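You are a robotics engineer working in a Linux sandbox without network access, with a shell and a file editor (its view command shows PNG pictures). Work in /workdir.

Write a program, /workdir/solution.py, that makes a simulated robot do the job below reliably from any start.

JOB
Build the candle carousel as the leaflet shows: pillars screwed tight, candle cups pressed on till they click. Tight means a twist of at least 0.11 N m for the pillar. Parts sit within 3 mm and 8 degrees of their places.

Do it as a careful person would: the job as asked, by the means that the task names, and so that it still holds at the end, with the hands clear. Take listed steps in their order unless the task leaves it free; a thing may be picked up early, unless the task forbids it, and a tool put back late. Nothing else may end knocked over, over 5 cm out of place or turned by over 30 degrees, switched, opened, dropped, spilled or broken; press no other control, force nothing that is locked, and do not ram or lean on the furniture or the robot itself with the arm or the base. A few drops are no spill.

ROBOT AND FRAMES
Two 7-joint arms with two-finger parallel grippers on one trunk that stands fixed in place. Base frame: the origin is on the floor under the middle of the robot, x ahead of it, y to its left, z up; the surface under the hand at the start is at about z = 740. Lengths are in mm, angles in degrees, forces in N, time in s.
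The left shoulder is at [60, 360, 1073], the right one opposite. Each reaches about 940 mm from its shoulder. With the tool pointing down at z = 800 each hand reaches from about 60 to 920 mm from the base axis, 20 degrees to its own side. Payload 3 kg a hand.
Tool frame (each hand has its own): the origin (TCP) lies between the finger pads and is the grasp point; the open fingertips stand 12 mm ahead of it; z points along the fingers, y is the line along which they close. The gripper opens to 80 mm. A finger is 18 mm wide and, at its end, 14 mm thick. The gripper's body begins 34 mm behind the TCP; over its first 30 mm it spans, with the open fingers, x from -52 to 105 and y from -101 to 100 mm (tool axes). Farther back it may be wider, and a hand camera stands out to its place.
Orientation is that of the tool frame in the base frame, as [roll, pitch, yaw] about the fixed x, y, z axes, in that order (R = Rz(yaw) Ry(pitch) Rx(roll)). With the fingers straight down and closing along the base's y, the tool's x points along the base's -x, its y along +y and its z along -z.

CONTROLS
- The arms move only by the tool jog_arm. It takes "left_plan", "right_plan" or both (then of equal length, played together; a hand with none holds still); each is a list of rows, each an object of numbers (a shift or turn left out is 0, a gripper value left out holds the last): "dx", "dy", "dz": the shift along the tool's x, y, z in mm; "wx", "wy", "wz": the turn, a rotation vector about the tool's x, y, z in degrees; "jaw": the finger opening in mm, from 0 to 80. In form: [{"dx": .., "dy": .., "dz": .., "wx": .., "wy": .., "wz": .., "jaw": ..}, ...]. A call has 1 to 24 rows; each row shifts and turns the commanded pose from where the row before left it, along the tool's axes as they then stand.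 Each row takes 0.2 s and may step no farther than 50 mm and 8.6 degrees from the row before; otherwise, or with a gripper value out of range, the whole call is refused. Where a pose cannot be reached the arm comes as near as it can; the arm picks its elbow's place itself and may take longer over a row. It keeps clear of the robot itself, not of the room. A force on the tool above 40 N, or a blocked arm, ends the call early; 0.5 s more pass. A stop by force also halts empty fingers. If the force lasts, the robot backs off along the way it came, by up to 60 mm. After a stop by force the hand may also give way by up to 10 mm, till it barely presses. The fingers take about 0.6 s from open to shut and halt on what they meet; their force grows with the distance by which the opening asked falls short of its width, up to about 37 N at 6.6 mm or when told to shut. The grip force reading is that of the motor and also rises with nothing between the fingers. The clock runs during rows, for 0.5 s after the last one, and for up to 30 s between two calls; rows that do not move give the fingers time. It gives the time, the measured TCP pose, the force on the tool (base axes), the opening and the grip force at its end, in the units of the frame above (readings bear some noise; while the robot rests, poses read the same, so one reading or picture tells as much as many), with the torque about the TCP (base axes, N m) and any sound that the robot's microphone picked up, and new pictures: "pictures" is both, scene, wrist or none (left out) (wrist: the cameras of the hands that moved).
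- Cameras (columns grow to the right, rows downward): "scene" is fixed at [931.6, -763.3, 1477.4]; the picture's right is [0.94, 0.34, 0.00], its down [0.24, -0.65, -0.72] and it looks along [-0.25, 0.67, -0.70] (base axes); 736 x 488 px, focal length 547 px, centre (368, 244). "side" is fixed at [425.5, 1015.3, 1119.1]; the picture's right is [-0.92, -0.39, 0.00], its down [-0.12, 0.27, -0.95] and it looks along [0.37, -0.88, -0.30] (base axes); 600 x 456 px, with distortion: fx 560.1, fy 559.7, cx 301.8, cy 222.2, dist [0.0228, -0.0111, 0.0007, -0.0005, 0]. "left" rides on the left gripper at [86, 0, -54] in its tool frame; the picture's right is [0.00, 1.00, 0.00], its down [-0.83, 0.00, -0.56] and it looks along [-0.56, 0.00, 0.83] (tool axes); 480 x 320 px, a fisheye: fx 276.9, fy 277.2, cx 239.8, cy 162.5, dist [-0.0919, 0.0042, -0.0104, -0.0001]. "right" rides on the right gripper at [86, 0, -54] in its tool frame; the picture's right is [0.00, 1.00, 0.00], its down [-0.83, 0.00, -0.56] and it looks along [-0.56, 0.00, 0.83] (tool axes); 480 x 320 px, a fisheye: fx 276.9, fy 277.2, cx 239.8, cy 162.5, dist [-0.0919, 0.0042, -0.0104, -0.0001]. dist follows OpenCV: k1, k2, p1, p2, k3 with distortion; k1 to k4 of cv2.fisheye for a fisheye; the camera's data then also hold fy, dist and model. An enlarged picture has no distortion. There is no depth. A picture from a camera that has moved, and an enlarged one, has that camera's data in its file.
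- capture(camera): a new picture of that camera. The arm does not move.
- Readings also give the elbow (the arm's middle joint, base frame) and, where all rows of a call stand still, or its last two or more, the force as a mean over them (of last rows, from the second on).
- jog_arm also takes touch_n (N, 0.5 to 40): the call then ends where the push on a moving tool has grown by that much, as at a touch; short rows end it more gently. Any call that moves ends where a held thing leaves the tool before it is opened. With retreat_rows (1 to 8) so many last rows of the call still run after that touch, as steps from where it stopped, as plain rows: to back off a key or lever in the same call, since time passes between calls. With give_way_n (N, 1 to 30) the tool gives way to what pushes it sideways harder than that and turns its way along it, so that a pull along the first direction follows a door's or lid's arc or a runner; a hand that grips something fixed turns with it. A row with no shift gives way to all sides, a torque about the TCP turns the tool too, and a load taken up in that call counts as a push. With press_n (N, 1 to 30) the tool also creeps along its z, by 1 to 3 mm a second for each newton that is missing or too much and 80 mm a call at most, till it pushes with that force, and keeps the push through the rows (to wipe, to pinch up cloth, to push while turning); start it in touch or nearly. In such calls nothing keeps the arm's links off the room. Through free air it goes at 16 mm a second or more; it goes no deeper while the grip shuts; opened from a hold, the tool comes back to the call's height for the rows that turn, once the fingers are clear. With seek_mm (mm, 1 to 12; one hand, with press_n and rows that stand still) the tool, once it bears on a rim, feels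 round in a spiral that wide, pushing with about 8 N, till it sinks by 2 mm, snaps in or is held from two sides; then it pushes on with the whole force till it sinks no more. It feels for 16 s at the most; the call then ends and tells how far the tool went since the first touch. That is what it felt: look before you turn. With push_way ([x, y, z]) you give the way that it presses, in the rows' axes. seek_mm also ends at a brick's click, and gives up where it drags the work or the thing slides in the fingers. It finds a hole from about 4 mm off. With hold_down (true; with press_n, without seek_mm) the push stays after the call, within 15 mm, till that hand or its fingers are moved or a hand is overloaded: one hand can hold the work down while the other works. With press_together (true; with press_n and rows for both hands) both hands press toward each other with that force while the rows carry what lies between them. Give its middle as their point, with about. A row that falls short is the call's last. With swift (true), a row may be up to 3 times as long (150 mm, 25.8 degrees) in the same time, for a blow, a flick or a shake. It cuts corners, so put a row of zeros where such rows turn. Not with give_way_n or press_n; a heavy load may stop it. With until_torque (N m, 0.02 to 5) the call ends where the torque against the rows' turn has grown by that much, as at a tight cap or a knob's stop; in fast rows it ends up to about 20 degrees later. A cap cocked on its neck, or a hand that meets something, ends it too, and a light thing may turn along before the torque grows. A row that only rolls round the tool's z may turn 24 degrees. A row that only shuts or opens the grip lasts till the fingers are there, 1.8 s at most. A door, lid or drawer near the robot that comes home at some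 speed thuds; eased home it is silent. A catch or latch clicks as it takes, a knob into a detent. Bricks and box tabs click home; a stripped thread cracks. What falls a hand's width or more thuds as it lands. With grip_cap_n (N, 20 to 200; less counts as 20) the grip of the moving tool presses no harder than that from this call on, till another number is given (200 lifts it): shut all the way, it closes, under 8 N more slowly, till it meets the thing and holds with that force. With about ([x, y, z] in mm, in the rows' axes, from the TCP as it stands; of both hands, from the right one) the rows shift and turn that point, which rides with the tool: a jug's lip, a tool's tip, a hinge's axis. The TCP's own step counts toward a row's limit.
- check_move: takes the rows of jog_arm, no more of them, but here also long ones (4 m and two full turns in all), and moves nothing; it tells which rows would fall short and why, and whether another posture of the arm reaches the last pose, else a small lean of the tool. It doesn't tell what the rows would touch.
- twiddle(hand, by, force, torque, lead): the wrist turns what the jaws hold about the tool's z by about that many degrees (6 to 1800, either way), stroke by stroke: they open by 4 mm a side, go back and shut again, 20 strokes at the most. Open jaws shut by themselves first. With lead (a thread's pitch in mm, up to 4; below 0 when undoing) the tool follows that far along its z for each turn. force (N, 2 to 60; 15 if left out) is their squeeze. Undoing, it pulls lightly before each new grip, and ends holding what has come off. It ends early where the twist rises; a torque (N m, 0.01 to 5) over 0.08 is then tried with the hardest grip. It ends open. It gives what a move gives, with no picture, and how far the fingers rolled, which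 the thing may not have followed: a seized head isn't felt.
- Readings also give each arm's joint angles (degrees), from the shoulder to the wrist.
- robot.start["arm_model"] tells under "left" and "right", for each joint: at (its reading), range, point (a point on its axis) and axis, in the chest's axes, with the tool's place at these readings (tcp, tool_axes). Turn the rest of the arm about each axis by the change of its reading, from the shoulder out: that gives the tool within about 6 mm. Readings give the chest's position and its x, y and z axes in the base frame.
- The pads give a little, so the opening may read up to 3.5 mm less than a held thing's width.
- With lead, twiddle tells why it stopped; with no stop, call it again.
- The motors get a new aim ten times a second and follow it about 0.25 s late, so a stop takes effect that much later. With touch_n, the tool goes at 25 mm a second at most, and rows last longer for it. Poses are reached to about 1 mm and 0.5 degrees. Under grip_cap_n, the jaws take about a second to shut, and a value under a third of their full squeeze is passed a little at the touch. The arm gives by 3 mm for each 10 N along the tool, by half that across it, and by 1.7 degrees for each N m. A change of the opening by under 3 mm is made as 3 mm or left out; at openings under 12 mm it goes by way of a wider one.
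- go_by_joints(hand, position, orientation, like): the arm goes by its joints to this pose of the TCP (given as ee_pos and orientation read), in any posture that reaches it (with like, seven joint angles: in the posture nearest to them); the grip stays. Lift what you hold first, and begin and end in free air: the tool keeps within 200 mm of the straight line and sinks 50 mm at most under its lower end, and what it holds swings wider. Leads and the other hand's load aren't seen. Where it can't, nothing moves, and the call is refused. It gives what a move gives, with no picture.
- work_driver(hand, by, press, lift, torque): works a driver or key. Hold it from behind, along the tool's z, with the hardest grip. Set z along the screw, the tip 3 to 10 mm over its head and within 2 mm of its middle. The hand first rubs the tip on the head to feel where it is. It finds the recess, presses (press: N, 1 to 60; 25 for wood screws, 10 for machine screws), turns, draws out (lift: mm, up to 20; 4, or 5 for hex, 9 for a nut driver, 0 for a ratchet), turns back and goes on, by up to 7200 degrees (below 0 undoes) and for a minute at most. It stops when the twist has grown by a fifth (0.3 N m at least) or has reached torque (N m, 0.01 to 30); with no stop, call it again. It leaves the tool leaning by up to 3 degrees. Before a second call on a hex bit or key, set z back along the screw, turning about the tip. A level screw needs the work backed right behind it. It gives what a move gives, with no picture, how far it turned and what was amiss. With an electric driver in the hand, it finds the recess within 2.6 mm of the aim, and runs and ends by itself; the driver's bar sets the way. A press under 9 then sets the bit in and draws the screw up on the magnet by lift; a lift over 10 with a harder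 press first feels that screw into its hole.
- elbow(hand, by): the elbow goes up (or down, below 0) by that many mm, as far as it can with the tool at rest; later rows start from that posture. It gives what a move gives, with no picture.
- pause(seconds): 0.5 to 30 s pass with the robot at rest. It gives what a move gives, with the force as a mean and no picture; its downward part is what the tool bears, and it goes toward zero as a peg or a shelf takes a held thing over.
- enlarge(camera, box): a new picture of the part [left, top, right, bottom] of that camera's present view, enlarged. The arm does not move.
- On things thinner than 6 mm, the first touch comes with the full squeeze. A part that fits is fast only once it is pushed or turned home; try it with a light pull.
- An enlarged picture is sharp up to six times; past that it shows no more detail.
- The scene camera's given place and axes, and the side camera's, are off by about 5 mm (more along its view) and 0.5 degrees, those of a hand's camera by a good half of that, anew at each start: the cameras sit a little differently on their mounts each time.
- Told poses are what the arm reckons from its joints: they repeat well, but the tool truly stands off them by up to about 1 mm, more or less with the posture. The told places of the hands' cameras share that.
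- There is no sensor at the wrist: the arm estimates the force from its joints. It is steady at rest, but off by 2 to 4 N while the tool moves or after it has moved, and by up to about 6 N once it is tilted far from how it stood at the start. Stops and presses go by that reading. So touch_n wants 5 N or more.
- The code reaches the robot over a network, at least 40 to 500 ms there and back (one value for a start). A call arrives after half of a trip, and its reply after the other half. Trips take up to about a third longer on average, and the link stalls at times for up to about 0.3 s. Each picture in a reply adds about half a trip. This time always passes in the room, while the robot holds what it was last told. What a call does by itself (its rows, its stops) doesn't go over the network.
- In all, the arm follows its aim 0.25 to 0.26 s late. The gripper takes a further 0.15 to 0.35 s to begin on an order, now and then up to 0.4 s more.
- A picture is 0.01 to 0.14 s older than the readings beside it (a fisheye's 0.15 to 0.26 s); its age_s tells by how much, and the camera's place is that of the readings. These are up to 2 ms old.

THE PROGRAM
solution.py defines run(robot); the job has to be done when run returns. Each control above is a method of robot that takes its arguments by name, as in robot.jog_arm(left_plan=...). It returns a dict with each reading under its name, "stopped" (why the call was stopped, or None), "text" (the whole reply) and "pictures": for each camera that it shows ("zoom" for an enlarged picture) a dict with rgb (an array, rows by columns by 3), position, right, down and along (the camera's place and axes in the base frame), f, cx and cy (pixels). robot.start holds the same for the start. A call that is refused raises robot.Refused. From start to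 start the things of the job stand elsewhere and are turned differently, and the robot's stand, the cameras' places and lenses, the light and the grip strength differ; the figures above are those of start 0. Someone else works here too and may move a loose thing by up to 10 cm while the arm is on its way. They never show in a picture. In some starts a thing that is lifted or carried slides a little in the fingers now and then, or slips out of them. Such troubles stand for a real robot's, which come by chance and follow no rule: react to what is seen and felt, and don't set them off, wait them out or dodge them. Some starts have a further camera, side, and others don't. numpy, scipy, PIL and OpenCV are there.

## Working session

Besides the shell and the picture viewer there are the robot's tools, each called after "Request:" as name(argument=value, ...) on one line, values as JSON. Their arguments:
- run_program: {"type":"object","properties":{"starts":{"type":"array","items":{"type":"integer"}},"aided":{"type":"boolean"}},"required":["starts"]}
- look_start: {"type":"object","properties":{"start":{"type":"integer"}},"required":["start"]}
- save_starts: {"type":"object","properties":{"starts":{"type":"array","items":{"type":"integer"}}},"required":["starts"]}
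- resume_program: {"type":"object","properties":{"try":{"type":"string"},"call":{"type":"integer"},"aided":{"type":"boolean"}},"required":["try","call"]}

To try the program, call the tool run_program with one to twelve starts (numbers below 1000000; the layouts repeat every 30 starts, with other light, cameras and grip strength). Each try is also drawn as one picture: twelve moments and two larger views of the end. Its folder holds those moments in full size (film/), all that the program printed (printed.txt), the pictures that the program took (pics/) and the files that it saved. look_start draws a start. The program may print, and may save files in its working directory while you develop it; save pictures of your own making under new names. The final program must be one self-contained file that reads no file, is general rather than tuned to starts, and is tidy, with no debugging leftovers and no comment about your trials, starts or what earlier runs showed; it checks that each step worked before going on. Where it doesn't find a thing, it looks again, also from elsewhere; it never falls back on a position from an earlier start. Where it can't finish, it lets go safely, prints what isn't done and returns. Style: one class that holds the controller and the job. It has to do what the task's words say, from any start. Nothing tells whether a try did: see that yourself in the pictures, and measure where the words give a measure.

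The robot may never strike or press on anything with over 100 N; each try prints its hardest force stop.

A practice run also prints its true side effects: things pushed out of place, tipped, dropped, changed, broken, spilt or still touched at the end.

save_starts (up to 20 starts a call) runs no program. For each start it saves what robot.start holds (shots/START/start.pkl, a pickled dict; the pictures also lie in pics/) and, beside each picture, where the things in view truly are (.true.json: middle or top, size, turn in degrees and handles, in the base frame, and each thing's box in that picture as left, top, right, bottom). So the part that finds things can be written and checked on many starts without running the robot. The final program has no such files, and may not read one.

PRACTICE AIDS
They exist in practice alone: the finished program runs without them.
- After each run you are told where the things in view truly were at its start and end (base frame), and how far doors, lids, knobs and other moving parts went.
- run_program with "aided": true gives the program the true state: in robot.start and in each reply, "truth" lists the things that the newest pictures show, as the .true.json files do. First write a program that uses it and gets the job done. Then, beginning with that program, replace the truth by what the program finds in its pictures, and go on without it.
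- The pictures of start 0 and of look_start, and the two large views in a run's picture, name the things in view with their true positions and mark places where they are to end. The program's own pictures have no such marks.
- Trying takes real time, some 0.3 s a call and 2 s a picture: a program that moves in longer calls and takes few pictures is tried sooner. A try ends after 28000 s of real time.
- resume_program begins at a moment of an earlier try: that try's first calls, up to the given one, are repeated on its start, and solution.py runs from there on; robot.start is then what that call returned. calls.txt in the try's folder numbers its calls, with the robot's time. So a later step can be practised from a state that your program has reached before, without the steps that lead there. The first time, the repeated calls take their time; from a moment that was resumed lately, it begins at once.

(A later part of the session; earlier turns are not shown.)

```bash
cd /workdir; wc src/*.py; cat src/3_move.py
```

```text
   255   1956  13856 src/0_head.py
   323   2172  18597 src/1_vision.py
    98    715   6048 src/2_motion.py
   282   1831  16289 src/3_move.py
   709   4637  41278 src/4_job.py
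   105    445   7631 src/9_dev.py
  1772  11756 103699 total

    # ------------------------------------------------------------------ moving

    def tool(self, hand):
        pose = shift(*self.reading[hand + '_ee_pos'])
        pose[:3, :3] = Rotation.from_euler('xyz', self.reading[hand + '_orientation'], degrees=True).as_matrix()
        return pose

    def jog(self, hand, rows, **options):
        """Plays rows, and returns why they were stopped, or None."""
        for first in range(0, len(rows), 24):
            self.reading.update(self.robot.jog_arm(**{hand + '_plan': rows[first:first + 24]}, **options))
            if self.reading['stopped']:
                break
        off = np.linalg.inv(self.aims[hand]) @ self.tool(hand)
        if self.reading['stopped'] or 'press_n' in options or np.linalg.norm(off[:3, 3]) > 4:
            self.aims[hand] = self.tool(hand)
        if self.held and hand == self.active:
            self.put_at(self.held, self.tool(hand) @ np.linalg.inv(self.grasp))
        return self.reading['stopped']

    def move(self, hand, poses, pace=45, **options):
        """Goes straight from pose to pose, by `pace` mm a row at most."""
        rows = []
        for pose in poses:
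            change = np.linalg.inv(self.aims[hand]) @ pose
            way, spin = change[:3, 3], Rotation.from_matrix(change[:3, :3]).as_rotvec(degrees=True)
            number = int(max(np.linalg.norm(way) / pace, np.linalg.norm(spin) / 8)) + 1
            for k in range(number):
                step = np.r_[way @ turn(*spin * k / number)[:3, :3], spin] / number
                rows.append(dict(zip(('dx', 'dy', 'dz', 'wx', 'wy', 'wz'), step.tolist())))
            self.aims[hand] = pose
        return self.jog(hand, rows, **options)

    def glide(self, hand, poses, pace=45, **options):
        """A move through free air, which ends at rest on its last pose."""
        for way in (poses, poses[-1:], poses[-1:]):
            if self.move(hand, [*way, poses[-1], poses[-1]], pace, **options):
                raise RuntimeError(f'the {hand} hand was stopped on its way: {self.reading["stopped"]}')
            if np.linalg.norm((self.tool(hand) - poses[-1])[:3, 3]) < 2:
                return
            self.aims[hand] = self.tool(hand)
        raise RuntimeError(f'the {hand} hand does not reach its goal')

    def jaws(self, hand, opening, **options):
        self.jog(hand, [{'jaw': opening}], **options)
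        return self.reading[hand + '_opening']

    def headroom(self, hand, tools, joints, margin):
        """How far each tool pose must rise for the hand and its load to clear all else."""
        load = self.stack(self.held) if self.held and hand == self.active else []
        body = np.concatenate([self.hand_body(self.reading[hand + '_opening']),
                               *(carry(np.linalg.inv(self.tool(hand)) @ item.pose, skin(item.kind)) for item in load)])
        return self.lifts_needed(hand, tools, joints, body, self.relief(self.besides(*load), [margin]))[0]

    def travel(self, hand, goal, least=0.0):
        """Goes over everything to the lowest clear pose that lies at least so high above the goal."""
        ends = self.postures(hand, goal[None])[0]
        goal = shift(z=max(least, self.headroom(hand, goal[None], ends, 7.5)[0])) @ goal
        now, end = np.array(self.reading[hand + '_joint angles']), self.postures(hand, goal[None])[0][0]
        joints = np.linspace(now, end, 4 + 3 * int((abs(end - now) / (3, 3, 5, 4, 6, 6, 6.5)).max()))
        path = self.chain(hand, joints)[0]
        path[0], path[-1] = self.aims[hand], goal
        heights = maximum_filter1d(path[:, 2, 3] + np.maximum(self.headroom(hand, path, joints, 12) + 8, 0), 11)
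        path[:, 2, 3] = np.minimum(np.maximum.accumulate(heights), np.maximum.accumulate(heights[::-1])[::-1])
        self.glide(hand, [path[0], *path[::3], path[-1], goal])

    def lookout(self, hand, straight_down):
        """Where a hand looks over the table from. Each survey looks from other places than the one before."""
        side = HANDS[hand] * (330, 240, 420)[self.surveys % 3]
        return shift(720, side, 1050) @ pointing(0, 34) if straight_down else shift(620, side, 1100) @ pointing(180)

    def park(self, hand):
        self.travel(hand, shift(450, 540 * HANDS[hand], 1080) @ pointing(90 * HANDS[hand]))

    def use(self, hand):
        """Gives one hand the table to itself."""
        for other in HANDS:
            if other != hand and self.active in (None, other):
                self.park(other)
        self.active = hand

    def press(self, hand, force, rows, **options):
        """Presses straight down while the rows run."""
        down = (-self.tool(hand)[2, :3]).tolist()
        return self.jog(hand, rows, press_n=force, push_way=down, **options)

    # ------------------------------------------------------------------ looking

    def view_from(self, hand, picture):
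        fingers = self.hand_parts(self.tool(hand), self.reading[hand + '_opening'])
        return self.make_view(picture, self.corrections[hand], fingers)

    def wide_view(self, hand):
        view = self.view_from(hand, self.robot.capture(camera=hand)['pictures'][hand])
        if hand not in self.greens:
            self.greens[hand] = self.table_colour(view)
        return self.label(view, self.greens[hand])

    def close_view(self, hand, points):
        """An enlarged picture round these points."""
        lens = self.lenses[hand]
        pixels = self.fisheye(lens, carry(np.linalg.inv(self.tool(hand) @ self.mounts[hand]), points))
        half = np.clip(np.ptp(pixels, axis=0).max() / 2 + 12, 40, 158)
        middle = np.clip((pixels.min(0) + pixels.max(0)) / 2, half, np.array(lens['rgb'].shape[1::-1]) - half)
        frame = [round(edge) for edge in (*(middle - half), *(middle + half))]
        return self.view_from(hand, self.robot.enlarge(camera=hand, box=frame)['pictures']['zoom'])

    def calibrate(self, hand):
        """Finds how the hand's camera truly sits, from where it sees the open pads."""
        self.jaws(hand, 80)
        views = [self.close_view(hand, carry(self.tool(hand), box((-4, 16), (side * 36, side * 56), (-12, 8))))
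                 for side in (-1, 1)]
        fingers, camera = views[0].screens, views[0].camera
        for view in views:
            view.screens = []
        before = fingers[0].pose
        if self.fit(fingers[:2], views, (6, 6, 11, 0, 0, 0.6), fingers[2:], camera) > 0.2:
            self.corrections[hand] = np.linalg.inv(camera) @ before @ np.linalg.inv(fingers[0].pose) @ camera

    def locate(self, item, views, spread, frame=None, starts=(np.eye(4),), focus=None):
        """Fits a part, with what is fast on it, from the best of these first steps. Returns support and pose."""
        body, options = [item] + [other for other in self.parts if other.holder is item and other.fast], []
        frame = shift(*carry(item.pose, shape(item.kind).middle)) if frame is None else frame
        for start in starts:
            trial = [new_part(other.kind, frame @ start @ np.linalg.inv(frame) @ other.pose) for other in body]
            tries = 1500 // len(starts) + 200
            support = self.fit(trial, views, spread, self.besides(*body), frame @ start, tries, focus)
            options.append((support, trial[0].pose if support > 0.06 else item.pose))
        return max(options, key=lambda option: option[0])

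    def measure(self, item, *details, **options):
        """Locates a part and notes its pose. What stands on it goes along."""
        support, pose = self.locate(item, *details, **options)
        self.put_at(item, pose)
        return support

    def orient(self, item, views, within=180, off=6):
        """Finds where a part is and how it is turned, within so many mm and degrees of what is thought."""
        within = min(within, PERIODS[item.kind] // 2)
        if item.kind == 'base':
            support = self.measure(item, views, (off, off, 0, 0, 0, 0))
            self.put_at(item, self.spot_studs(item, views[0], within))
            return support
        starts = [turn(z=angle) for angle in range(-within, within + 1, 15)]
        self.measure(item, views, (off, off, 0, 0, 0, 10), starts=starts)
        return self.measure(item, views, (2, 2, 0, 0, 0, 8))

    def spot_studs(self, base, view, within):
        """The turn of the base that lays its studs and pegs on the spots that stand out most from the wood."""
        poses = [base.pose @ turn(z=angle) for angle in np.arange(-within, within, 0.5)]
        spots = np.array([carry(pose, [seat[:3, 3] + (0, 0, 4) for seat in STUDS + PEGS]) for pose in poses])
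        scale = view.focal / np.linalg.norm((view.camera - base.pose)[:3, 3])
        wood = np.log(cv2.medianBlur(np.uint8(view.rgb), 2 * int(9 * scale) + 1) + np.float32(8))
        odd = np.linalg.norm(cv2.GaussianBlur(np.log(view.rgb + 8), (0, 0), 0.7) - wood, axis=2)
        pixels = self.project(view, spots)
        odd = np.sqrt(self.sample(cv2.GaussianBlur(odd, (0, 0), 1.5 * scale), pixels))
        seen = self.in_frame(view, pixels)
        seen &= self.in_sight(view, spots.reshape(-1, 3), self.besides(base) + view.screens).reshape(seen.shape)
        return poses[np.argmax((odd - np.median(odd[seen])) * seen @ (1.5, 1.5, 1, 1, 1, 1))]

    def measure_spin(self, view):
        """Finds how the platter is turned on its pin."""
        platter = self.the('platter')
        support, pose = self.locate(platter, [view], (2, 2, 0, 0, 0, 10))
        self.put_at(platter, platter.pose @ turn(z=heading(pose) - heading(platter.pose)))
        return support

    def seen(self, item, views):
        return self.likeness(item, views, self.besides(item))

    def stays(self, item, views):
        """Whether a part is still on its holder. The figures are too like the carousel in colour: their edges tell."""
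        if item.kind in RINGS:
            return self.locate(item, views, (2, 2, 0, 0, 0, 20), item.holder.pose)[0] > 0.115
        return self.seen(item, views) > -0.05

    def glance(self, hand):
        """A wide view, in which every part has to stand where it is thought to."""
        view = self.wide_view(hand)
        for item in self.besides(self.held):
            if np.linalg.norm((item.pose - view.camera)[:3, 3]) < 400 and self.seen(item, [view]) < -0.25:
                item.doubtful = True
                raise RuntimeError(f'the {item.kind} is no longer where it was')
        return view

    def survey(self):
        """Looks over the table from four places, and finds whatever is not where it was."""
        views, self.surveys = [], self.surveys + (self.inland is not None)
        for straight_down, hand in product((False, True), sorted(HANDS, key=lambda hand: hand != self.active)):
            self.travel(hand, self.lookout(hand, straight_down))
            if hand not in self.greens:
                self.calibrate(hand)
            views.append(self.wide_view(hand))
        self.active = None
        self.find_table(views)
        for item in self.parts:
            item.doubtful |= not item.holder and self.seen(item, views) < 0.25
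        for item in sorted(self.parts, key=lambda item: item.holder is not None):
            if not item.fast and (item.doubtful or item.holder and not self.stays(item, views)):
                item.shaken = item.kind in WAISTS and item.pose[2, 3] > 0 and len(self.stack(item)) == 1
                self.find(item, views)
                if item.kind in PERIODS and not item.holder and lean(item.pose) < 45:
                    view = self.close_view('left' if item.pose[1, 3] > 0 else 'right', corners_of(item))
                    self.orient(item, [view], 180 if len(self.stack(item)) == 1 else 18)
            elif not item.holder:
                self.measure(item, views, (5, 5, 0, 0, 0, 4))
            item.doubtful = False
        for item in self.parts:
            if item.shaken and not item.holder:
                self.inspect(item)
            item.shaken = False

    @staticmethod
    def distances(point):
        """How far each spot of the table's map is from a point."""
        rows, columns = np.indices((EXTENT[1] // 2, EXTENT[0] // 2)) * 2 * CELL
        return np.hypot(CORNER[0] + rows - point[0], CORNER[1] + columns - point[1])

    def best_pose(self, item, views, poses):
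        """Measures a part from each of these poses; returns the best score, that pose and where it began."""
        before, small, options = item.pose, shape(item.kind).radius < 35, []
        off = 5 if small else 25 if item.kind == 'leaflet' else 7
        for pose in poses:
            self.put_at(item, pose)
            faces = small and not item.holder and (item.kind in SAME_AFTER or 45 < lean(pose) < 150)
            starts = [turn(z=angle) for angle in range(0, 360, 15 if faces else 360)]
            support = self.measure(item, views, (off, off, 0, 0, 0, 8), starts=starts)
            options.append((self.seen(item, views) + support + 0.05 * (pose is before), item.pose, pose is before))
        self.put_at(item, before)
        return max(options, key=lambda option: option[0])

    def find(self, item, views, within=np.inf):
        """Searches the table for a part, within so far of where it was.

        One that was shaken may have fallen over, and may have landed on the carousel.
        """
        stack = self.stack(item)
        known = self.besides(*stack, *(upper for other in self.parts if other.doubtful for upper in self.stack(other)))
        region = (self.inland > 14) & (self.distances(corners_of(item).mean(0)) < within)
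        families = [[turn(z=angle) for angle in TURNS.get(item.kind, range(0, 360, 6) if len(stack) > 1 else (0,))]]
        families += fallen_poses(item.kind) if item.shaken else []
        poses = [] if item.holder and not self.stays(item, views) else [item.pose]
        poses += [self.search(stack, shift(z=self.table) @ family, views, known, region) for family in families]
        score, pose, stayed = self.best_pose(item, views, poses)
        if score <= 0.5 and item.shaken:
            decks = [other for other in self.stack(self.the('base')) if other.kind in DECKS and other is not item]
            known = [other for other in known if other not in decks]
            poses = [self.search(stack, shift(z=deck.pose[2, 3] + DECKS[deck.kind][1]) @ family, views, known,
                                 self.distances(deck.pose[:3, 3]) < DECKS[deck.kind][0])
                     for deck in decks for family in families]
            score, pose, stayed = self.best_pose(item, views, poses)
            score -= 0.2
        if score <= 0.5:
            item.doubtful = True
            raise RuntimeError(f'the {item.kind} is not to be seen')
        if not (stayed and item.holder):
            self.put_at(item, pose)
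            item.holder = None

    def inspect(self, item):
        """Looks at a part from two sides, from near by, to tell how it stands or lies and which way it faces."""
        ways, spot = list(product(HANDS, (60, 110, 170))), shift(*corners_of(item).mean(0)[:2], self.table)
        height = max(125, corners_of(item)[:, 2].max() - self.table + 30)
        tools = np.array([[spot @ polar(back, angle, height) @ pointing(angle, -10) for angle in range(0, 360, 15)]
                          for _, back in ways])
        maps = self.relief(self.parts)
        eases = np.array([self.ease(hand, row, 60, maps) * (1 - back / 400) for (hand, back), row in zip(ways, tools)])
        both = np.minimum(eases, np.roll(eases, -4, 1)) + 0.01 * eases
        k, first = np.unravel_index(both.argmax(), both.shape)
        hand, wide, close = ways[k][0], [], []
        self.use(hand)
        for turn_of_view in [index % 24 for index in (first, first + 4) if eases[k, index % 24]]:
            self.travel(hand, tools[k, turn_of_view])
            wide.append(self.wide_view(hand))
            self.find(item, wide, 130)
            close.append(self.close_view(hand, corners_of(item)))
        if lean(item.pose) > 45:
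            self.measure(item, wide + close, (3, 3, 8, 8, 8, 6))
        elif close and item.kind in PERIODS and self.orient(item, close) < 0.15:
            item.doubtful = True
            raise RuntimeError(f'the {item.kind} does not look as it should')
```

```bash
cd /workdir; cat src/4_job.py
```

```text
    # ------------------------------------------------------------------ choosing

    @staticmethod
    def gape(item, rough=False):
        """How wide the fingers open round a part."""
        return WIDTHS[item.kind] + 9 + 7 * (lean(item.pose) > 45 or rough and item.kind in ('house', 'dog'))

    def eases(self, item, pose, maps, rough=True):
        """For each hand, way to hold the part and like turn of it: how easily it is held at this pose."""
        tools = pose @ self.grasps(item.kind)
        eases, ways = np.zeros((2, *tools.shape[:2])), len(GRASPS[item.kind])
        eases[:, :ways] = [self.ease(hand, tools[:ways], self.gape(item), maps) for hand in HANDS]
        if rough and item.kind in ROUGH:
            eases[:, ways:] = [self.ease(hand, tools[ways:], self.gape(item, True), maps) for hand in HANDS]
        return eases

    def pair(self, item, take, leave):
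        """The best hold that suits both ends: its score, hand and grasp, and the like turn that the part ends with."""
        grasps, ends = self.grasps(item.kind), np.array([take.max(2), leave.max(2)])
        tilts, rough = np.degrees(np.arcsin(grasps[:, 0, 2, 0])), np.arange(len(grasps)) >= len(GRASPS[item.kind])
        shallow = (grasps[:, 0, :2, 3] * grasps[:, 0, :2, 2]).sum(1) < -3
        scores = 10 + np.minimum(ends.min(0), 7) + 0.1 * ends.sum(0) - 0.08 * abs(tilts) - 1.5 * (tilts > 1)
        scores = (scores - 3 * rough - 2 * shallow) * (ends.min(0) > 0)
        hand, way = np.unravel_index(scores.argmax(), scores.shape)
        grasp, other = (grasps[way, end[hand, way].argmax()] for end in (take, leave))
        return SimpleNamespace(score=scores.max(), hand=list(HANDS)[hand], grasp=grasp, rough=rough[way],
                               opening=self.gape(item, rough[way]), turn=other @ np.linalg.inv(grasp), leave=leave)

    def plan(self, item, goal):
        maps = self.relief(self.besides(item))
        return self.pair(item, self.eases(item, item.pose, maps, False), self.eases(item, goal, maps, False))

    def free_spots(self, item, hands, radius, avoid=()):
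        """Places on the table, with this radius clear and in reach of these hands: the roomiest near the part first."""
        taken = self.relief(self.besides(item))[0] > self.table + 3
        room = cv2.distanceTransform(np.uint8(~taken), cv2.DIST_L2, 5)[::2, ::2] * CELL
        for pose in (self.the('base').pose, self.site, *avoid):
            room = np.minimum(room, self.distances(pose[:3, 3]) - 165)
        room = np.minimum(room, self.inland + 10) - radius
        stretch = np.max([self.distances((60, 360 * HANDS[hand])) for hand in hands], 0)
        scores = np.minimum(room, 75) - 0.08 * self.distances(item.pose[:3, 3]) - 0.4 * np.maximum(stretch - 650, 0)
        scores[(room < 20) | (stretch > 790)] = -np.inf
        for _ in range(14):
            spot = CORNER + 2 * CELL * np.array(np.unravel_index(scores.argmax(), scores.shape))
            if np.isfinite(scores.max()):
                yield shift(*spot, self.table)
            scores[self.distances(spot) < 55] = -np.inf

    def has_room(self, points, poses, heights):
        """At which of these poses on the table the points of a part keep clear of the things on a map."""
        return self.rise([heights], np.array([carry(pose, points).T for pose in poses]))[0] < 4

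    def roomy_pose(self, item, hand, grasp, attitudes, maps, later=()):
        """Where to leave the part in one of these attitudes, with room for one of the later grasps; or None."""
        for spot in self.free_spots(item, [hand], min(shape(item.kind).radius, 25)):
            poses = np.array([spot @ turn(z=angle) @ resting(item.kind, attitude)
                              for attitude in attitudes for angle in range(0, 360, 15)])
            eases = self.ease(hand, poses @ grasp, self.gape(item), maps)
            eases *= self.has_room(skin(item.kind), poses, maps[-2])
            if len(later):
                eases = np.minimum(eases, self.ease(hand, poses[:, None] @ later, self.gape(item), maps, 4).max(1))
            if eases.any():
                return poses[np.where(eases, eases - 0.3 * np.array([lean(pose) for pose in poses]), -np.inf).argmax()]
        return None

    def set_aside(self, item, wanted=None, avoid=()):
        """Puts a part down on a free spot; if the eases at a goal are given, so that it can be taken on to there."""
        maps = self.relief(self.besides(item))
        take = self.eases(item, item.pose, maps)
        leave = take if wanted is None else wanted
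        if not take.any() or not leave.any():
            return False
        hands = [hand for hand, *ends in zip(HANDS, take, leave) if all(end.any() for end in ends)][-1:] or HANDS
        radius = np.hypot(*shape(item.kind).corners.T[:2]).max()
        for spot in self.free_spots(item, hands, min(radius, 25) if len(hands) > 1 else radius, avoid):
            options = []
            for pose in [spot @ turn(z=angle) for angle in range(0, SAME_AFTER.get(item.kind, 15), 30)]:
                between = self.eases(item, pose, maps) * self.has_room(skin(item.kind), [pose], maps[-2])[0]
                first = self.pair(item, take, between)
                second = self.pair(item, between, between if wanted is None else leave)
                options.append((first.score * second.score, first, pose @ first.turn))
            score, first, pose = max(options, key=lambda option: option[0])
            if score > 0:
                self.pick(item, first)
                self.set_down(pose, heading(pose @ first.grasp))
                if item.kind in ('house', 'dog'):
                    self.inspect(item)
                return True
        return False

    def make_way(self, item, tools):
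        """If the hands get to none of these poses round a part, sets aside a part that blocks the freest of them."""
        def eases(parts):
            maps = self.relief(parts)
            return np.concatenate([self.ease(hand, tools, self.gape(item), maps) for hand in HANDS])

        tools = tools.reshape(-1, 4, 4)
        near = [other for other in self.besides(item)
                if self.is_loose(other) and np.linalg.norm((other.pose - tools[0])[:2, 3]) < 330]
        at_best = eases(self.besides(item, *near))
        if eases(self.besides(item)).any() or not at_best.any():
            return False
        blocks = np.array([eases([other]) == 0 for other in near])
        way = np.argmin(np.where(at_best > 0, blocks.sum(0) - at_best / 20, np.inf))
        tool = tools[way % len(tools)]
        return any(self.set_aside(other, avoid=(tool, tool @ shift(z=-170)))
                   for other, blocking in zip(near, blocks[:, way]) if blocking)

    def is_loose(self, item):
        return item.kind in GRASPS and item not in self.stack(self.the('base'))

    # ------------------------------------------------------------------ fallen and stranded parts

    def crosswise(self, item, station, ways):
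        """Tool poses round a lying part, so far along its axis, by (turn from that axis, tilt), that clear it."""
        (x, y, z), floor = carry(item.pose, (0, 0, station)), corners_of(item)[:, 2].min()
        side, tools = np.degrees(np.arctan2(item.pose[1, 2], item.pose[0, 2])), []
        for angle, tilt in ways:
            attitude = pointing(side + angle, tilt)
            lowest = floor + 2 - carry(attitude, shape('finger').corners)[:, 2].min()
            tools.append(shift(x, y, max(z, lowest)) @ attitude)
        body = np.array([carry(tool, np.r_[skin('palm'), skin('wrist')]).T for tool in tools])
        return np.array(tools)[self.rise(self.relief([item], [1.5])[:1], body)[0] < 0]

    def lay_over(self, item, tools, opening, attitudes, maps, later=()):
        """Takes a lying part at one of these tool poses and leaves it in one of these attitudes, if there is a way."""
        grasps = np.linalg.inv(item.pose) @ tools
        eases = np.array([self.ease(hand, tools, opening, maps) for hand in HANDS])
        askew = abs(grasps[:, 2, 1]) * (item.kind != 'cup')
        scores = np.minimum(eases, 5) - 15 * askew - np.linspace(0, 5, len(tools))
        for hand, way in sorted(np.argwhere(eases), key=lambda index: -scores[tuple(index)])[:6]:
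            plan = SimpleNamespace(hand=list(HANDS)[hand], grasp=grasps[way], rough=False, opening=opening)
            pose = self.roomy_pose(item, plan.hand, plan.grasp, attitudes, maps, later)
            if pose is not None:
                self.pick(item, plan)
                self.set_down(pose, heading(pose @ plan.grasp))
                self.put_at(item, shift(*pose[:2, 3], self.table) if lean(pose) < 45 else pose)
                item.doubtful = True
                return True
        return False

    def stand_up(self, item):
        """Takes a fallen part across its axis and swings it upright; failing that, lays it so that this can be done."""
        gap = corners_of(item)[:, 2].min() - self.table
        self.put_at(item, shift(z=-gap * (gap < 5)) @ item.pose)
        maps, slant, own = self.relief(self.besides(item)), lean(item.pose), np.linalg.inv(item.pose)
        level = turn(z=-np.degrees(np.arctan2(item.pose[1, 2], item.pose[0, 2]))) @ item.pose
        leans = (100, 115) if slant > 150 else (0, 6, 12, 18) if shape(item.kind).radius < 35 else (0,)
        swung = [turn(y=end - slant) @ level for end in leans]
        raising = self.crosswise(item, WAISTS[item.kind], ((180, 50), (0, -31), (180, 44)))
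        raising = raising[[any(self.roomy_pose(item, hand, own @ tool, swung, maps) is not None for hand in HANDS)
                           for tool in raising]]
        angles = range(0, 360, 45) if item.kind == 'cup' else (0, 180, -20, 20, 160, 200)
        shifting = np.concatenate([self.crosswise(item, station, product(angles, (0, -20, 25, 42, 50)))
                                   for station in (shape(item.kind).middle[2], WAISTS[item.kind])])
        if (self.lay_over(item, raising, self.gape(item), swung, maps)
                or self.lay_over(item, shifting, self.gape(item), [level], maps, own @ raising)
                or gap > 15 and self.fish(item, level, maps)):
            return
        if self.make_way(item, shifting):
            self.stand_up(item)
        elif not self.rake(item):
            raise RuntimeError(f'the fallen {item.kind} cannot be taken up')

    def fish(self, item, attitude, maps):
        """Takes a part off the carousel in any way that the hand gets to it, or turns it out from among the pillars."""
        form, platter = shape(item.kind), self.the('platter')
        ways = list(product(range(0, 360, 10), (0, -20, -35, 35)))
        tools = self.crosswise(item, form.middle[2], ways)
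        tools = np.concatenate([shift(z=z) @ tools for z in (2, 5, 8)])
        across = np.array([carry(np.linalg.inv(tool) @ item.pose, form.corners)[:, 1] for tool in tools])
        tools = tools @ [shift(y=y) for y in (across.min(1) + across.max(1)) / 2]
        for opening in range(32, 81, 8):
            if self.lay_over(item, tools[np.ptp(across, axis=1) < opening - 7], opening, [attitude], maps):
                return True
        x, y, _ = carry(np.linalg.inv(self.the('base').pose) @ item.pose, form.middle)
        angle = wrap((90, 70, 110)[self.surveys % 3] - np.degrees(np.arctan2(y, x)), 180)
        item.doubtful = True
        return platter.holder and np.hypot(x, y) < 50 and self.slide(platter, platter.pose @ turn(z=angle), 0)

    def strokes(self, item, beam):
        """The ways to push a part with the side of the beam's far end: a score, the beam's way and the hands' eases."""
        maps, spot = self.relief(self.besides(item, beam)), shift(*corners_of(item).mean(0)[:2], self.table)
        height = 27 if item.kind == 'fan' else 2.5
        for angle, side, slope in product(range(-90, 91, 10), (-1, 1), (0, 25)):
            start = spot @ turn(z=angle)
            points = carry(np.linalg.inv(start) @ item.pose, skin(item.kind))
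            gap = (side * points[points[:, 2] > height, 1]).max() + 18
            behind = shift(25 - 0.7 * slope, side * gap, height) @ turn(y=slope) @ shift(-85)
            body, eases = np.r_[points, carry(behind, skin('beam'))], 5 * (self.grasps('beam')[..., 0, 3] < -60)
            for way in range(0, 161, 20):
                end = start @ shift(y=-side * way)
                eases = np.minimum(eases, self.eases(beam, end @ behind, maps))
                if not eases.any() or not self.has_room(body, [end], maps[1])[0]:
                    break
                before, after = (np.hypot(pose[0, 3] - 60, abs(pose[1, 3]) - 360) for pose in (start, end))
                if way > 20 and after < before + 10 and self.inland.flat[self.distances(end[:3, 3]).argmin()] > 70:
                    holds = self.eases(item, shift(*end[:3, 3]) @ turn(z=heading(item.pose)), maps)
                    worth = np.count_nonzero(holds) ** 0.5 + (before - after - 8) / 100
                    yield eases.max() * worth, np.array([start, end, end @ shift(y=side * 8)]) @ behind, eases

    def rake(self, item):
        """Draws a part that no hand gets to nearer, with the crossbeam. Returns whether there was a way."""
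        beam = self.the('beam')
        score, path, eases = max(self.strokes(item, beam), key=lambda stroke: stroke[0], default=(0, None, None))
        for _ in range(3 * (score > 0 and item is not beam)):
            plan = self.pair(beam, self.eases(beam, beam.pose, self.relief(self.besides(beam))), eases)
            if plan.score > 0:
                self.pick(beam, plan)
                self.travel(plan.hand, path[0] @ plan.turn @ self.grasp, 40)
                self.measure_held(self.glance(plan.hand))
                item.doubtful = True
                self.glide(plan.hand, path @ plan.turn @ self.grasp, 5, touch_n=9)
                self.put_at(item, shift(*(path[1] - path[0])[:3, 3]) @ item.pose)
                self.let_go()
                return True
            if not (self.set_aside(beam, eases) or self.make_way(beam, beam.pose @ self.grasps('beam'))):
                break
        return False

    # ------------------------------------------------------------------ handling

    def pick(self, item, plan, rise=30):
        hand, self.opened = plan.hand, plan.opening
        self.use(hand)
        self.jaws(hand, self.opened)
        self.travel(hand, item.pose @ plan.grasp, 55)
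        view, item.doubtful = self.glance(hand), True
        turns = 12 if lean(item.pose) > 45 else 5 * (item.kind in (*SAME_AFTER, 'platter', 'fan'))
        if self.measure(item, [view], (7, 7, 0, 0, 0, turns)) < 0.12 or self.seen(item, [view]) < 0.1:
            raise RuntimeError(f'the {item.kind} is not where it was')
        tool = item.pose @ plan.grasp
        self.glide(hand, [shift(z=(self.aims[hand] - tool)[2, 3]) @ tool, tool], 8, touch_n=9)
        if not 0.45 * WIDTHS[item.kind] < self.jaws(hand, 0) < self.opened - 3:
            raise RuntimeError(f'the fingers missed the {item.kind}')
< truncated lines 237-433 >
...goal, view)
        return goal if item.kind == 'platter' else self.sight_seat(holder, seat, view)

    def is_seated(self, goal):
        """Whether the held part, which bears on something, has gone home. A cup is pressed till it clicks."""
        item, hand = self.held, self.active
        if (item.pose - goal)[2, 3] > ENTERED[item.kind]:
            return False
        if item.kind in RINGS:
            return self.foot_tint(self.close_view(hand, carry(goal, lathe((18, -4), (18, 20))))) > self.bare_tint + 0.15
        if item.kind == 'cup':
            for force in (14, 20, 26, 30):
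                self.press(hand, force, [{}] * 8)
                if any(sound in self.reading['text'] for sound in ('snap', 'click')):
                    return True
            return False
        return True

    def room_at(self, goals):
        """How easily the hand, as it now holds its part, brings it down to each of these poses."""
        return self.ease(self.active, goals @ self.grasp, self.opened - 4, self.relief(self.besides(self.held)), 0)

    def insert(self, holder, seat):
        """Sets the held part into or onto its seat. Where it bears too high, it is lifted and tried a little aside."""
        item, hand, depth = self.held, self.active, DEPTHS[self.held.kind]
        if item.kind not in SAME_AFTER:
            angles = np.arange(-12, 13, 2)
            room = np.minimum(self.room_at(holder.pose @ seat @ [turn(z=angle) for angle in angles]), 7)
            seat = seat @ turn(z=angles[np.argmax(np.convolve(room, (1, 2, 1), 'same') - abs(angles) / 20)])
        self.travel(hand, holder.pose @ seat @ self.grasp, depth + 35)
        for x, y in PECKS:
            view = self.glance(hand)
            if self.measure(self.the('base'), [view], (5, 5, 0, 0, 0, 0)) < 0.12:
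                raise RuntimeError('the base is not where it was')
            if item.kind in RINGS:
                self.measure_spin(view)
            self.measure_held(self.held_view())
            if not self.room_at((holder.pose @ seat)[None]):
                raise RuntimeError(f'the way the {item.kind} sits in the fingers leaves the hand no room')
            aside = shift(*carry(turn(z=heading(self.tool(hand))), (x, y, 0)))
            goal = aside @ self.line_up(holder, seat)
            self.glide(hand, [shift(z=depth + 4) @ goal @ self.grasp], 8, touch_n=9)
            if item.kind == 'beam' and not self.move(hand, [shift(z=26) @ goal @ self.grasp], 2.5, touch_n=6):
                goal = aside @ holder.pose @ seat
                self.glide(hand, [shift(z=22) @ goal @ self.grasp])
            if (item.pose - goal)[2, 3] < 30:
                self.touch_down(goal)
                self.press(hand, 6, [{}] * (3 + int((item.pose - goal)[2, 3] / 3)))
                if self.is_seated(goal):
                    return
            self.lift(depth + 22 - (item.pose - goal)[2, 3])
        raise RuntimeError(f'the {item.kind} does not go into its place')

    # ------------------------------------------------------------------ the job

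    def in_the_way(self, site):
        """What stands on the base's way to a site, or too near that site."""
        base, found = self.the('base'), []
        line = np.linspace(base.pose[:2, 3], site[:2, 3], 12)
        for item in self.besides(base):
            points = carry(item.pose, np.concatenate(shape(item.kind).dots)[::5])
            gaps = np.linalg.norm(points[:, None, :2] - line, axis=2)
            wanted = np.interp(points[:, 2] - self.table, (30, 45, 140, 165), (122, 135, 150, 190))
            if gaps[:, 2:].min() < 116 or (gaps[:, -1] < wanted).any():
                found.append(item)
        return found

    def choose_site(self):
        """A place for the base within easy reach of both hands, with its studs in line with the right arm."""
        def trouble(spot):
            weights = [100 if item.holder or item.kind not in GRASPS else 1 + shape(item.kind).radius / 80
                       for item in self.in_the_way(spot)]
            return sum(weights) + np.hypot(spot[0, 3] - 660, (spot[1, 3] + 30) / 2) / 40

        spots = [shift(x, y, self.table) for x in range(648, 700, 12) for y in range(-110, 50, 10)]
        angles = np.array((10, 0, -10, -18))
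        sites = np.array([[spot @ turn(z=angle) for angle in angles] for spot in spots])
        fixed = [item for item in self.parts if item.kind in ('leaflet', 'rack', 'candle')]
        at_ring = self.ease('right', sites @ shift(y=-34, z=56) @ pointing(-90, -33), 35, self.relief(fixed))
        at_stud = self.postures('right', (sites @ shift(70, z=180) @ pointing(0)).reshape(-1, 4, 4))[1]
        troubles = (np.array([[trouble(spot)] for spot in spots]) + 0.5 * np.maximum(7 - at_ring, 0)
                    + np.maximum(10 - at_stud.reshape(at_ring.shape), 0) - angles / 50)
        return sites[np.unravel_index(troubles.argmin(), troubles.shape)]

    def gather(self):
        """Fetches nearer each part that the hands will no longer get to once the pillars and the platter stand."""
        towers = [new_part('pillar', self.site @ turn(z=angle) @ seat) for angle in (-25, 0, 10) for seat in STUDS]
        towers.append(new_part('platter', self.site @ shift(z=24)))
        maps = self.relief(towers + [item for item in self.parts if item.kind in ('leaflet', 'rack')])
        for item in self.parts:
            if self.is_loose(item) and not item.holder and not self.eases(item, item.pose, maps).any():
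                for _ in range(4):
                    if self.set_aside(item) or not self.make_way(item, item.pose @ self.grasps(item.kind)):
                        break

    def draw_base_near(self):
        """Clears the site and brings the bare base there."""
        base = self.the('base')
        for _ in range(3):
            self.put_at(base, base.pose @ turn(z=180 * (abs(wrap(heading(self.site) - heading(base.pose))) > 90)))
            for item in self.in_the_way(self.site):
                if item.kind in GRASPS and not item.holder and not self.set_aside(item):
                    raise RuntimeError(f'the {item.kind} cannot be cleared away')
            off = np.linalg.inv(self.site) @ base.pose
            if abs(heading(off)) < 7 and np.linalg.norm(off[:2, 3]) < 12:
                return
            if not self.slide(base, self.site, 8):
                break
        raise RuntimeError('the base cannot be brought within reach')

    def wind_back(self, collar, angle):
        """Lets go, stands the hand upright and rolls it to so many degrees before the middle of its wrist's range."""
        hand = self.active
        self.jaws(hand, 31)
        self.glide(hand, [collar @ pointing(heading(self.aims[hand]))], 8)
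        roll = (self.reading[hand + '_joint angles'][6] + 45) * HANDS[hand] - angle
        self.aims[hand] = self.aims[hand] @ turn(z=roll)
        number = int(abs(roll) / 23.5) + 1
        self.jog(hand, [{'wz': roll / number}] * number)

    def base_swing(self, pillar):
        """Rises from a pillar and measures by how many degrees the base has swung round it."""
        base, before = self.the('base'), heading(self.the('base').pose)
        self.jaws(self.active, 31)
        self.lift(85)
        view = self.wide_view(self.active)
        self.measure(base, [view], (3, 3, 0, 0, 0, 10), pillar.pose, [turn(z=angle) for angle in range(0, -61, -15)])
        self.measure(base, [view], (2, 2, 0, 0, 0, 3))
        return wrap(before - heading(base.pose))

    def resists(self, pillar, angle):
        """Turns a pillar; returns whether it stopped the fingers with the full twist, or took the base along."""
        hand = self.active
        self.reading.update(self.robot.twiddle(hand=hand, by=angle, force=20, torque=TIGHT, lead=1))
        self.aims[hand] = tool = self.tool(hand)
        if 'twist' in (self.reading['stopped'] or ''):
            return True
        swing = self.base_swing(pillar)
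        self.glide(hand, [tool], 10, touch_n=9)
        return swing > 6

    def screw(self, pillar, strokes):
        """Runs a pillar down by long strokes, feels for the thread's end, nips it up and tries the twist."""
        hand, base = self.active, self.the('base')
        collar = shift(*pillar.pose[:2, 3], base.pose[2, 3] + 143)
        self.wind_back(collar, 120 if strokes else 0)
        for left in reversed(range(strokes)):
            self.jaws(hand, 0)
            if self.jog(hand, [{'wz': 24}] * 10 + [{'dz': 0.6}, {'jaw': 31}] + [{'wz': -24}] * (10 if left else 8)):
                raise RuntimeError('a pillar does not turn')
        self.aims[hand] = self.tool(hand)
        for angle in [130] * (strokes > 0) + [45] * 26:
            if self.resists(pillar, angle):
                self.wind_back(shift(z=-2) @ collar, 0)
                self.jaws(hand, 0)
                self.press(hand, 9, [{}] * 2 + [{'wz': 3}] * 4)
                if self.resists(pillar, 8):
                    break
        else:
            raise RuntimeError('a pillar does not come tight')
        pillar.fast = True
        self.base_swing(pillar)

    def tighten(self, pillar):
        """Comes back to a pillar that stands on its stud but is not yet tight."""
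        self.use('right')
        self.jaws('right', 31)
        self.travel('right', shift(*pillar.pose[:2, 3], self.table + 143) @ pointing(-90), 55)
        self.measure(self.the('base'), [self.glance('right')], (5, 5, 0, 0, 0, 5))
        self.glide('right', [shift(*(pillar.pose - self.aims['right'])[:2, 3]) @ self.aims['right']])
        self.screw(pillar, 0)

    def present_ring(self, item, platter, seat):
        """Turns the platter so that the hand gets to a ring between the pillars."""
        now, options = platter.pose, []
        take = self.eases(item, item.pose, self.relief(self.besides(item)))
        for angle in range(-180, 180, 10):
            self.put_at(platter, now @ turn(z=angle))
            x, y = (np.linalg.inv(self.the('base').pose) @ platter.pose @ seat)[:2, 3]
            if abs(y) > 1.43 * abs(x):
                leave = self.eases(item, platter.pose @ seat, self.relief(self.besides(item)), False)
                handy = leave * (take.any((1, 2), keepdims=True) | ~take.any())
                plans = (self.pair(item, *ends) for ends in ((leave, leave), (handy, handy), (take, leave)))
                options.append((np.dot((1, 0.3, 0.3), [plan.score for plan in plans]), angle))
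        self.put_at(platter, now)
        scores, angles = np.array(options).T
        angle = angles[np.argmax(scores + 0.3 * np.minimum(np.roll(scores, 1), np.roll(scores, -1)) + (angles == 0))]
        if angle and not self.slide(platter, now @ turn(z=angle), 0):
            raise RuntimeError('the platter cannot be turned')

    def square_platter(self):
        """Turns the platter to stand between the pillars as it does in the leaflet."""
        platter = self.the('platter')
        angle = wrap(heading(self.the('base').pose) - heading(platter.pose), 180)
        if abs(angle) > 4:
            self.slide(platter, platter.pose @ turn(z=angle), 0)

    def mount(self, kind, holder, seat):
        """Brings a part of this kind to its seat and fixes it there."""
        items = [item for item in self.parts if item.kind == kind and self.is_loose(item)]
        if kind in ('house', 'dog'):
            self.inspect(items[0])
        if kind in RINGS:
            self.present_ring(items[0], holder, seat)
        if kind == 'beam':
            self.square_platter()
        seat = self.fetch(items, holder, seat)
        item, hand = self.held, self.active
        self.insert(holder, seat)
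        if kind == 'pillar':
            self.put_at(holder, shift(*(item.pose - holder.pose @ seat)[:2, 3]) @ holder.pose)
        self.held, item.holder, item.pose, item.fast = None, holder, holder.pose @ seat, kind == 'cup'
        if kind == 'pillar':
            return self.screw(item, 4)
        self.jaws(hand, self.opened)
        self.lift(50)
        view = self.glance(hand)
        self.measure(self.the('base'), [view], (4, 4, 0, 0, 0, 1))
        if self.seen(item, [view]) < 0.1 or not self.stays(item, [view]):
            item.doubtful = True
            raise RuntimeError(f'the {kind} has not stayed in its place')

    def empty_seats(self):
        """The leaflet's steps that are still to do, in its order: a kind of part, its holder and its pose on that."""
        base, platter = self.the('base'), self.the('platter')
        cups = [item for item in self.stack(base) if item.kind == 'cup']
        seats = [*(('pillar', base, seat) for seat in STUDS), ('platter', base, shift(z=24)),
                 *((kind, platter, seat) for kind, seat in RINGS.items()), *(('cup', base, seat) for seat in PEGS),
                 *(('candle', cup, shift(z=12)) for cup in cups),
                 ('beam', base, shift(z=145)), ('fan', platter, shift(z=154))]
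        return [(kind, holder, seat) for kind, holder, seat in seats
                if not any(item.kind == kind and item.holder is holder
                           and np.linalg.norm((item.pose - holder.pose @ seat)[:3, 3]) < 20 for item in self.parts)]

    def slack_pillars(self):
        return [item for item in self.stack(self.the('base')) if item.kind == 'pillar' and not item.fast]

    def work(self):
        """Looks over the table and does what is left. Returns True if that look found nothing left to do."""
        self.survey()
        if self.site is None:
            self.site = self.choose_site()
        for item in self.parts:
            if lean(item.pose) > 45:
                self.stand_up(item)
                return False
        if not self.empty_seats():
            return True
        if len(self.stack(self.the('base'))) == 1:
            self.gather()
            self.draw_base_near()
        for pillar in self.slack_pillars():
            self.tighten(pillar)
        while self.empty_seats():
            self.mount(*self.empty_seats()[0])
        return False

    def run(self):
        """Works on till the carousel is seen to be whole, or till several rounds in a row have got no further."""
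        fewest, idle, done = np.inf, 0, False
        while idle < 12 and not done:
            try:
                done = self.work()
            except Exception as mishap:
                print(f'Looking again, because {mishap}.')
                with suppress(Exception):
                    self.let_go()
            left = len(self.empty_seats())
            fewest, idle = min(fewest, left), idle + 1 if left >= fewest else 0
        for hand in HANDS:
            with suppress(Exception):
                self.park(hand)
        undone = [f'place a {kind}' for kind, _, _ in self.empty_seats()]
        undone += ['tighten a pillar'] * len(self.slack_pillars())
        print('The carousel is built.' if done else f'Not done: {", ".join(undone) or "the last check"}.')
```

```bash
cd /workdir; sed -n 225,440p src/4_job.py
```

```text
        hand, self.opened = plan.hand, plan.opening
        self.use(hand)
        self.jaws(hand, self.opened)
        self.travel(hand, item.pose @ plan.grasp, 55)
        view, item.doubtful = self.glance(hand), True
        turns = 12 if lean(item.pose) > 45 else 5 * (item.kind in (*SAME_AFTER, 'platter', 'fan'))
        if self.measure(item, [view], (7, 7, 0, 0, 0, turns)) < 0.12 or self.seen(item, [view]) < 0.1:
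            raise RuntimeError(f'the {item.kind} is not where it was')
        tool = item.pose @ plan.grasp
        self.glide(hand, [shift(z=(self.aims[hand] - tool)[2, 3]) @ tool, tool], 8, touch_n=9)
        if not 0.45 * WIDTHS[item.kind] < self.jaws(hand, 0) < self.opened - 3:
            raise RuntimeError(f'the fingers missed the {item.kind}')
        self.held, self.origin, item.holder, item.doubtful = item, (item.pose, item.holder), None, False
        self.grasp = np.linalg.inv(item.pose) @ self.tool(hand)
        if plan.rough and item.kind in ('house', 'dog'):
            self.orient(item, [self.close_view(hand, corners_of(item))], 45, 3)
            self.grasp = np.linalg.inv(item.pose) @ self.tool(hand)
        if rise:
            self.lift(rise)
        self.measure_held(self.held_view(), rise > 0)

    def held_view(self):
        """A view of the held part, and of where it would hang if it had slid."""
        form, pose = shape(self.held.kind), self.held.pose
        if form.radius > 80:
            return self.wide_view(self.active)
        return self.close_view(self.active, np.concatenate([carry(shift(z=z) @ pose, form.corners) for z in (0, -24)]))

    def measure_held(self, view, slides=True):
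        """Finds how the part sits in the fingers, in which it may have slid and swung."""
        item, tool = self.held, self.tool(self.active)
        if self.reading[self.active + '_opening'] < 3:
            raise RuntimeError(f'the {item.kind} has slipped out of the fingers')
        frame = shift(*tool[:3, 3]) @ turn(z=heading(tool))
        form = shape(item.kind)
        turns = 5 if item.kind in ('platter', 'fan') or lean(item.pose) > 45 else 1.5 * (item.kind == 'beam')
        sway = 1.5 * (item.kind in ('candle', 'pillar'))
        support, pose = self.locate(item, [view], (3, 2, 2 if form.radius < 35 else slides, sway, 0, turns), frame)
        if slides and item.kind != 'base':
            self.put_at(item, pose)
            self.measure(item, [view], (7, 1, 5, 0, 12, 0), frame, [shift(z=z) for z in (0, -8, -16, -24)])
            gain = self.measure(item, [view], (2, 1, 2, sway / 2, 4, turns), frame) - support
            change = np.linalg.norm(carry(item.pose, form.corners) - carry(pose, form.corners), axis=1).max()
            if gain > 0.06 and change > 3.5:
                pose = item.pose
        self.put_at(item, pose)
        self.grasp = np.linalg.inv(pose) @ tool

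    def lift(self, height):
        self.glide(self.active, [shift(z=height) @ self.aims[self.active]], 5 + height / 8)

    def touch_down(self, goal):
        """Lowers the held part till it bears, allowing for how far the hand has settled beside its aim."""
        tool = shift(*(self.aims[self.active] - self.tool(self.active))[:2, 3]) @ goal @ self.grasp
        if not self.move(self.active, [shift(z=5) @ tool], 2.5, touch_n=6):
            self.move(self.active, [shift(z=-3) @ tool], 1, touch_n=6)
        if self.reading[self.active + '_opening'] < 3:
            raise RuntimeError(f'the {self.held.kind} has slipped out of the fingers')

    def release(self, holder=None):
        item, hand = self.held, self.active
        self.held, item.holder = None, holder
        self.jaws(hand, self.opened)
        self.lift(45)

    def set_down(self, pose, azimuth):
        """Sets the held part on the table at this pose, turned so that the hand's camera is toward the azimuth."""
        item, hand, spot = self.held, self.active, shift(*carry(pose, shape(self.held.kind).middle))
        pose = spot @ turn(z=azimuth - heading(pose @ self.grasp)) @ np.linalg.inv(spot) @ pose
        self.travel(hand, pose @ self.grasp, 25)
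        self.measure_held(self.held_view())
        self.touch_down(pose)
        self.put_at(item, shift(*(item.pose - pose)[:2, 3]) @ pose)
        self.release()
        if item.kind in RINGS:
            self.shed(item)

    def shed(self, item):
        """A figure may wedge itself onto a tilted finger. If it has come up again, it is levered off on the table."""
        hand = self.active
        for _ in range(3):
            if self.jaws(hand, 0) < 3:
                return self.jaws(hand, self.opened)
            item.doubtful = True
            self.move(hand, [shift(z=-60) @ self.aims[hand]], 2.5, touch_n=6)
            self.jaws(hand, self.opened)
            self.move(hand, [shift(*self.aims[hand][:3, 3]) @ pointing(heading(self.aims[hand]))])
            self.lift(45)
        raise RuntimeError(f'the {item.kind} sticks to a finger')

    def let_go(self):
        """Frees the hand after a mishap. What it still holds is put on a free spot; what it lost has to be found."""
        item, hand = self.held, self.active
        if item:
            item.doubtful = True
            with suppress(RuntimeError):
                self.measure_held(self.held_view())
                attitudes = [item.pose, np.eye(4)] if lean(item.pose) < 45 else [item.pose]
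                maps = self.relief(self.besides(item))
                was_lifted = item.kind != 'base' and not (item.kind == 'platter' and self.origin[1])
                for back in (0, 12, 24) if was_lifted else ():
                    pose = self.roomy_pose(item, hand, self.grasp @ shift(z=-back), attitudes, maps)
                    if pose is not None:
                        return self.set_down(pose, heading(pose @ self.grasp))
            if self.held and self.reading[hand + '_opening'] > 3:
                self.move(hand, [shift(z=self.table - item.pose[2, 3] - 5) @ self.aims[hand]], 3, touch_n=6)
            elif self.held:
                self.put_at(item, self.origin[0])
                item.holder = self.origin[1]
        self.held = None
        if hand:
            self.jaws(hand, self.opened)
            self.move(hand, [shift(z=50) @ self.aims[hand]], 10)

    def slide(self, item, goal, rise):
        """Carries the base, or turns the platter, along a low and straight way."""
        holder, angle, way = item.holder, wrap(heading(goal) - heading(item.pose)), (goal - item.pose)[:3, 3]
        shares = np.linspace(0, 1, 3 + int(abs(angle) / 14))
        path = np.array([shift(*way * share) @ item.pose @ turn(z=angle * share) for share in shares])
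        maps = self.relief(self.besides(*self.stack(item)))
        eases = np.min([self.eases(item, pose, maps, False) for pose in path], 0)
        plan = self.pair(item, eases, eases)
        if plan.score <= 0:
            return False
        self.pick(item, plan, 0)
        self.glide(plan.hand, shift(*(item.pose - path[0])[:2, 3], rise) @ path @ self.grasp, 15)
        if rise:
            self.touch_down(goal)
        self.put_at(item, goal)
        self.release(holder)
        self.lift(70 if rise else 10)
        view = self.glance(plan.hand)
        self.measure(self.the('base'), [view], (6, 6, 0, 0, 0, 0))
        if (self.measure_spin(view) if holder else self.orient(item, [view], 180, 2)) < 0.15:
            item.doubtful = True
            raise RuntimeError(f'the {item.kind} is not where it was put')
        return True

    def fetch(self, items, holder, seat):
        """Takes up the handiest of these parts so that it can go to the seat; returns the seat, with its like turn."""
        for _ in range(7):
            goal = holder.pose @ seat
            options = [(self.plan(item, goal), item) for item in items]
            plan, item = max(options, key=lambda option: option[0].score * (1 + option[1].pose[1, 3] / 2000))
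            if plan.score > 0:
                self.pick(item, plan)
                return seat @ plan.turn
            grasps = self.grasps(item.kind)
            if not (any(self.set_aside(item, plan.leave) for plan, item in options)
                    or self.make_way(item, goal @ grasps[:len(GRASPS[item.kind])])
                    or any(self.make_way(item, item.pose @ grasps) for item in items)):
                break
        if not self.eases(item, item.pose, self.relief(self.besides(item))).any() and self.rake(item):
            raise RuntimeError(f'the {item.kind} had to be raked nearer')
        raise RuntimeError(f'no way was found to bring the {item.kind} to its place')

    def sight_seat(self, holder, seat, view):
        """Where a close view shows a stud, a peg or a cup."""
        def near(points):
            return np.linalg.norm(points[:, :2] - seat[:2, 3], axis=1) < 15.5

        return self.locate(holder, [view], (4, 4, 0, 0, 0, 0), holder.pose @ seat, focus=near)[1] @ seat

    def sight_ring(self, goal, view):
        """Measures the held figure's foot and the ring below it in one view; returns where the ring is."""
        item, facing = self.held, shift(z=4) @ turn(z=heading(self.tool(self.active)))
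        foot, ring = new_part(item.kind, item.pose), new_part('ring', goal)
        for spread in ((5, 3, 4, 5, 5, 0), (1.5, 1, 1.5, 3, 3, 0)):
            frame = shift(*foot.pose[:3, 3]) @ facing
            self.fit([foot], [view], spread, [], frame, 4000, lambda points: points[:, 2] < 8.5)
        for spread in ((4, 4, 3, 0, 0, 0), (1.5, 1, 1.5, 0, 0, 0)):
            self.fit([ring], [view], spread, [foot], shift(*ring.pose[:3, 3]) @ facing, 3000)
        self.put_at(item, shift(*(foot.pose - item.pose)[:3, 3]) @ item.pose)
        self.grasp, self.bare_tint = np.linalg.inv(item.pose) @ self.tool(self.active), self.foot_tint(view)
        return polar(0.3, heading(facing)) @ ring.pose

    def foot_tint(self, view):
        """How blue, against red, the view is low on the held figure's foot. The ring is bluer than the foot."""
        front = shift(*self.held.pose[:3, 3]) @ turn(z=heading(self.tool(self.active)))
        points = carry(front, [polar(11, angle, z)[:3, 3] for angle in range(-40, 41, 10) for z in (1.2, 1.8, 2.4)])
        red, _, blue = self.sample(view.rgb, self.project(view, points)[None])[0].T
        return np.median(np.log((blue + 4) / (red + 4)))

    def sight_shaft(self, holder, seat):
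        """Measures the held part and the tip of the platter's shaft; returns the seat's pose under that tip."""
        hand, platter = self.active, self.the('platter')
        view = self.wide_view(hand)
        self.measure_held(view)
        self.measure(self.the('base'), [view], (3, 3, 0, 0, 0, 2), focus=lambda points: points[:, 2] > 60)
        view, goal = self.close_view(hand, carry(platter.pose, lathe((20, 120), (20, 175)))), holder.pose @ seat
        _, shaft = self.locate(platter, [view], (1.5, 1.5, 0, 1, 1, 0), platter.pose,
                               focus=lambda points: points[:, 2] > 110)
        return shift(*np.clip((shaft @ shift(z=170) - goal)[:2, 3], -1.3, 1.3)) @ goal

    def line_up(self, holder, seat):
        """Looks at the seat and at the held part; returns the pose that the part is to be brought to."""
        item, hand, goal = self.held, self.active, holder.pose @ seat
        hover = shift(z=DEPTHS[item.kind] + 22) @ goal @ self.grasp
        if item.kind in ('beam', 'fan'):
            sides = hover @ [shift(y=45), shift(y=-45)]
            self.glide(hand, [sides[np.minimum(self.postures(hand, sides)[1], 15).argmax()]], 15, touch_n=9)
            return self.sight_shaft(holder, seat)
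        hides_seat = item.kind == 'pillar' or item.kind == 'cup' and hover[2, 0] > 0.1
        self.glide(hand, [polar(-8 * hides_seat, heading(hover)) @ hover], 8, touch_n=9)
        foot = lathe((15, 0), (15, 25))
        view = self.close_view(hand, np.r_[carry(goal, foot), carry(item.pose, foot)])
        self.measure_held(view, False)
        if item.kind in RINGS:
            return self.sight_ring(goal, view)
        return goal if item.kind == 'platter' else self.sight_seat(holder, seat, view)

    def is_seated(self, goal):
        """Whether the held part, which bears on something, has gone home. A cup is pressed till it clicks."""
        item, hand = self.held, self.active
        if (item.pose - goal)[2, 3] > ENTERED[item.kind]:
            return False
```

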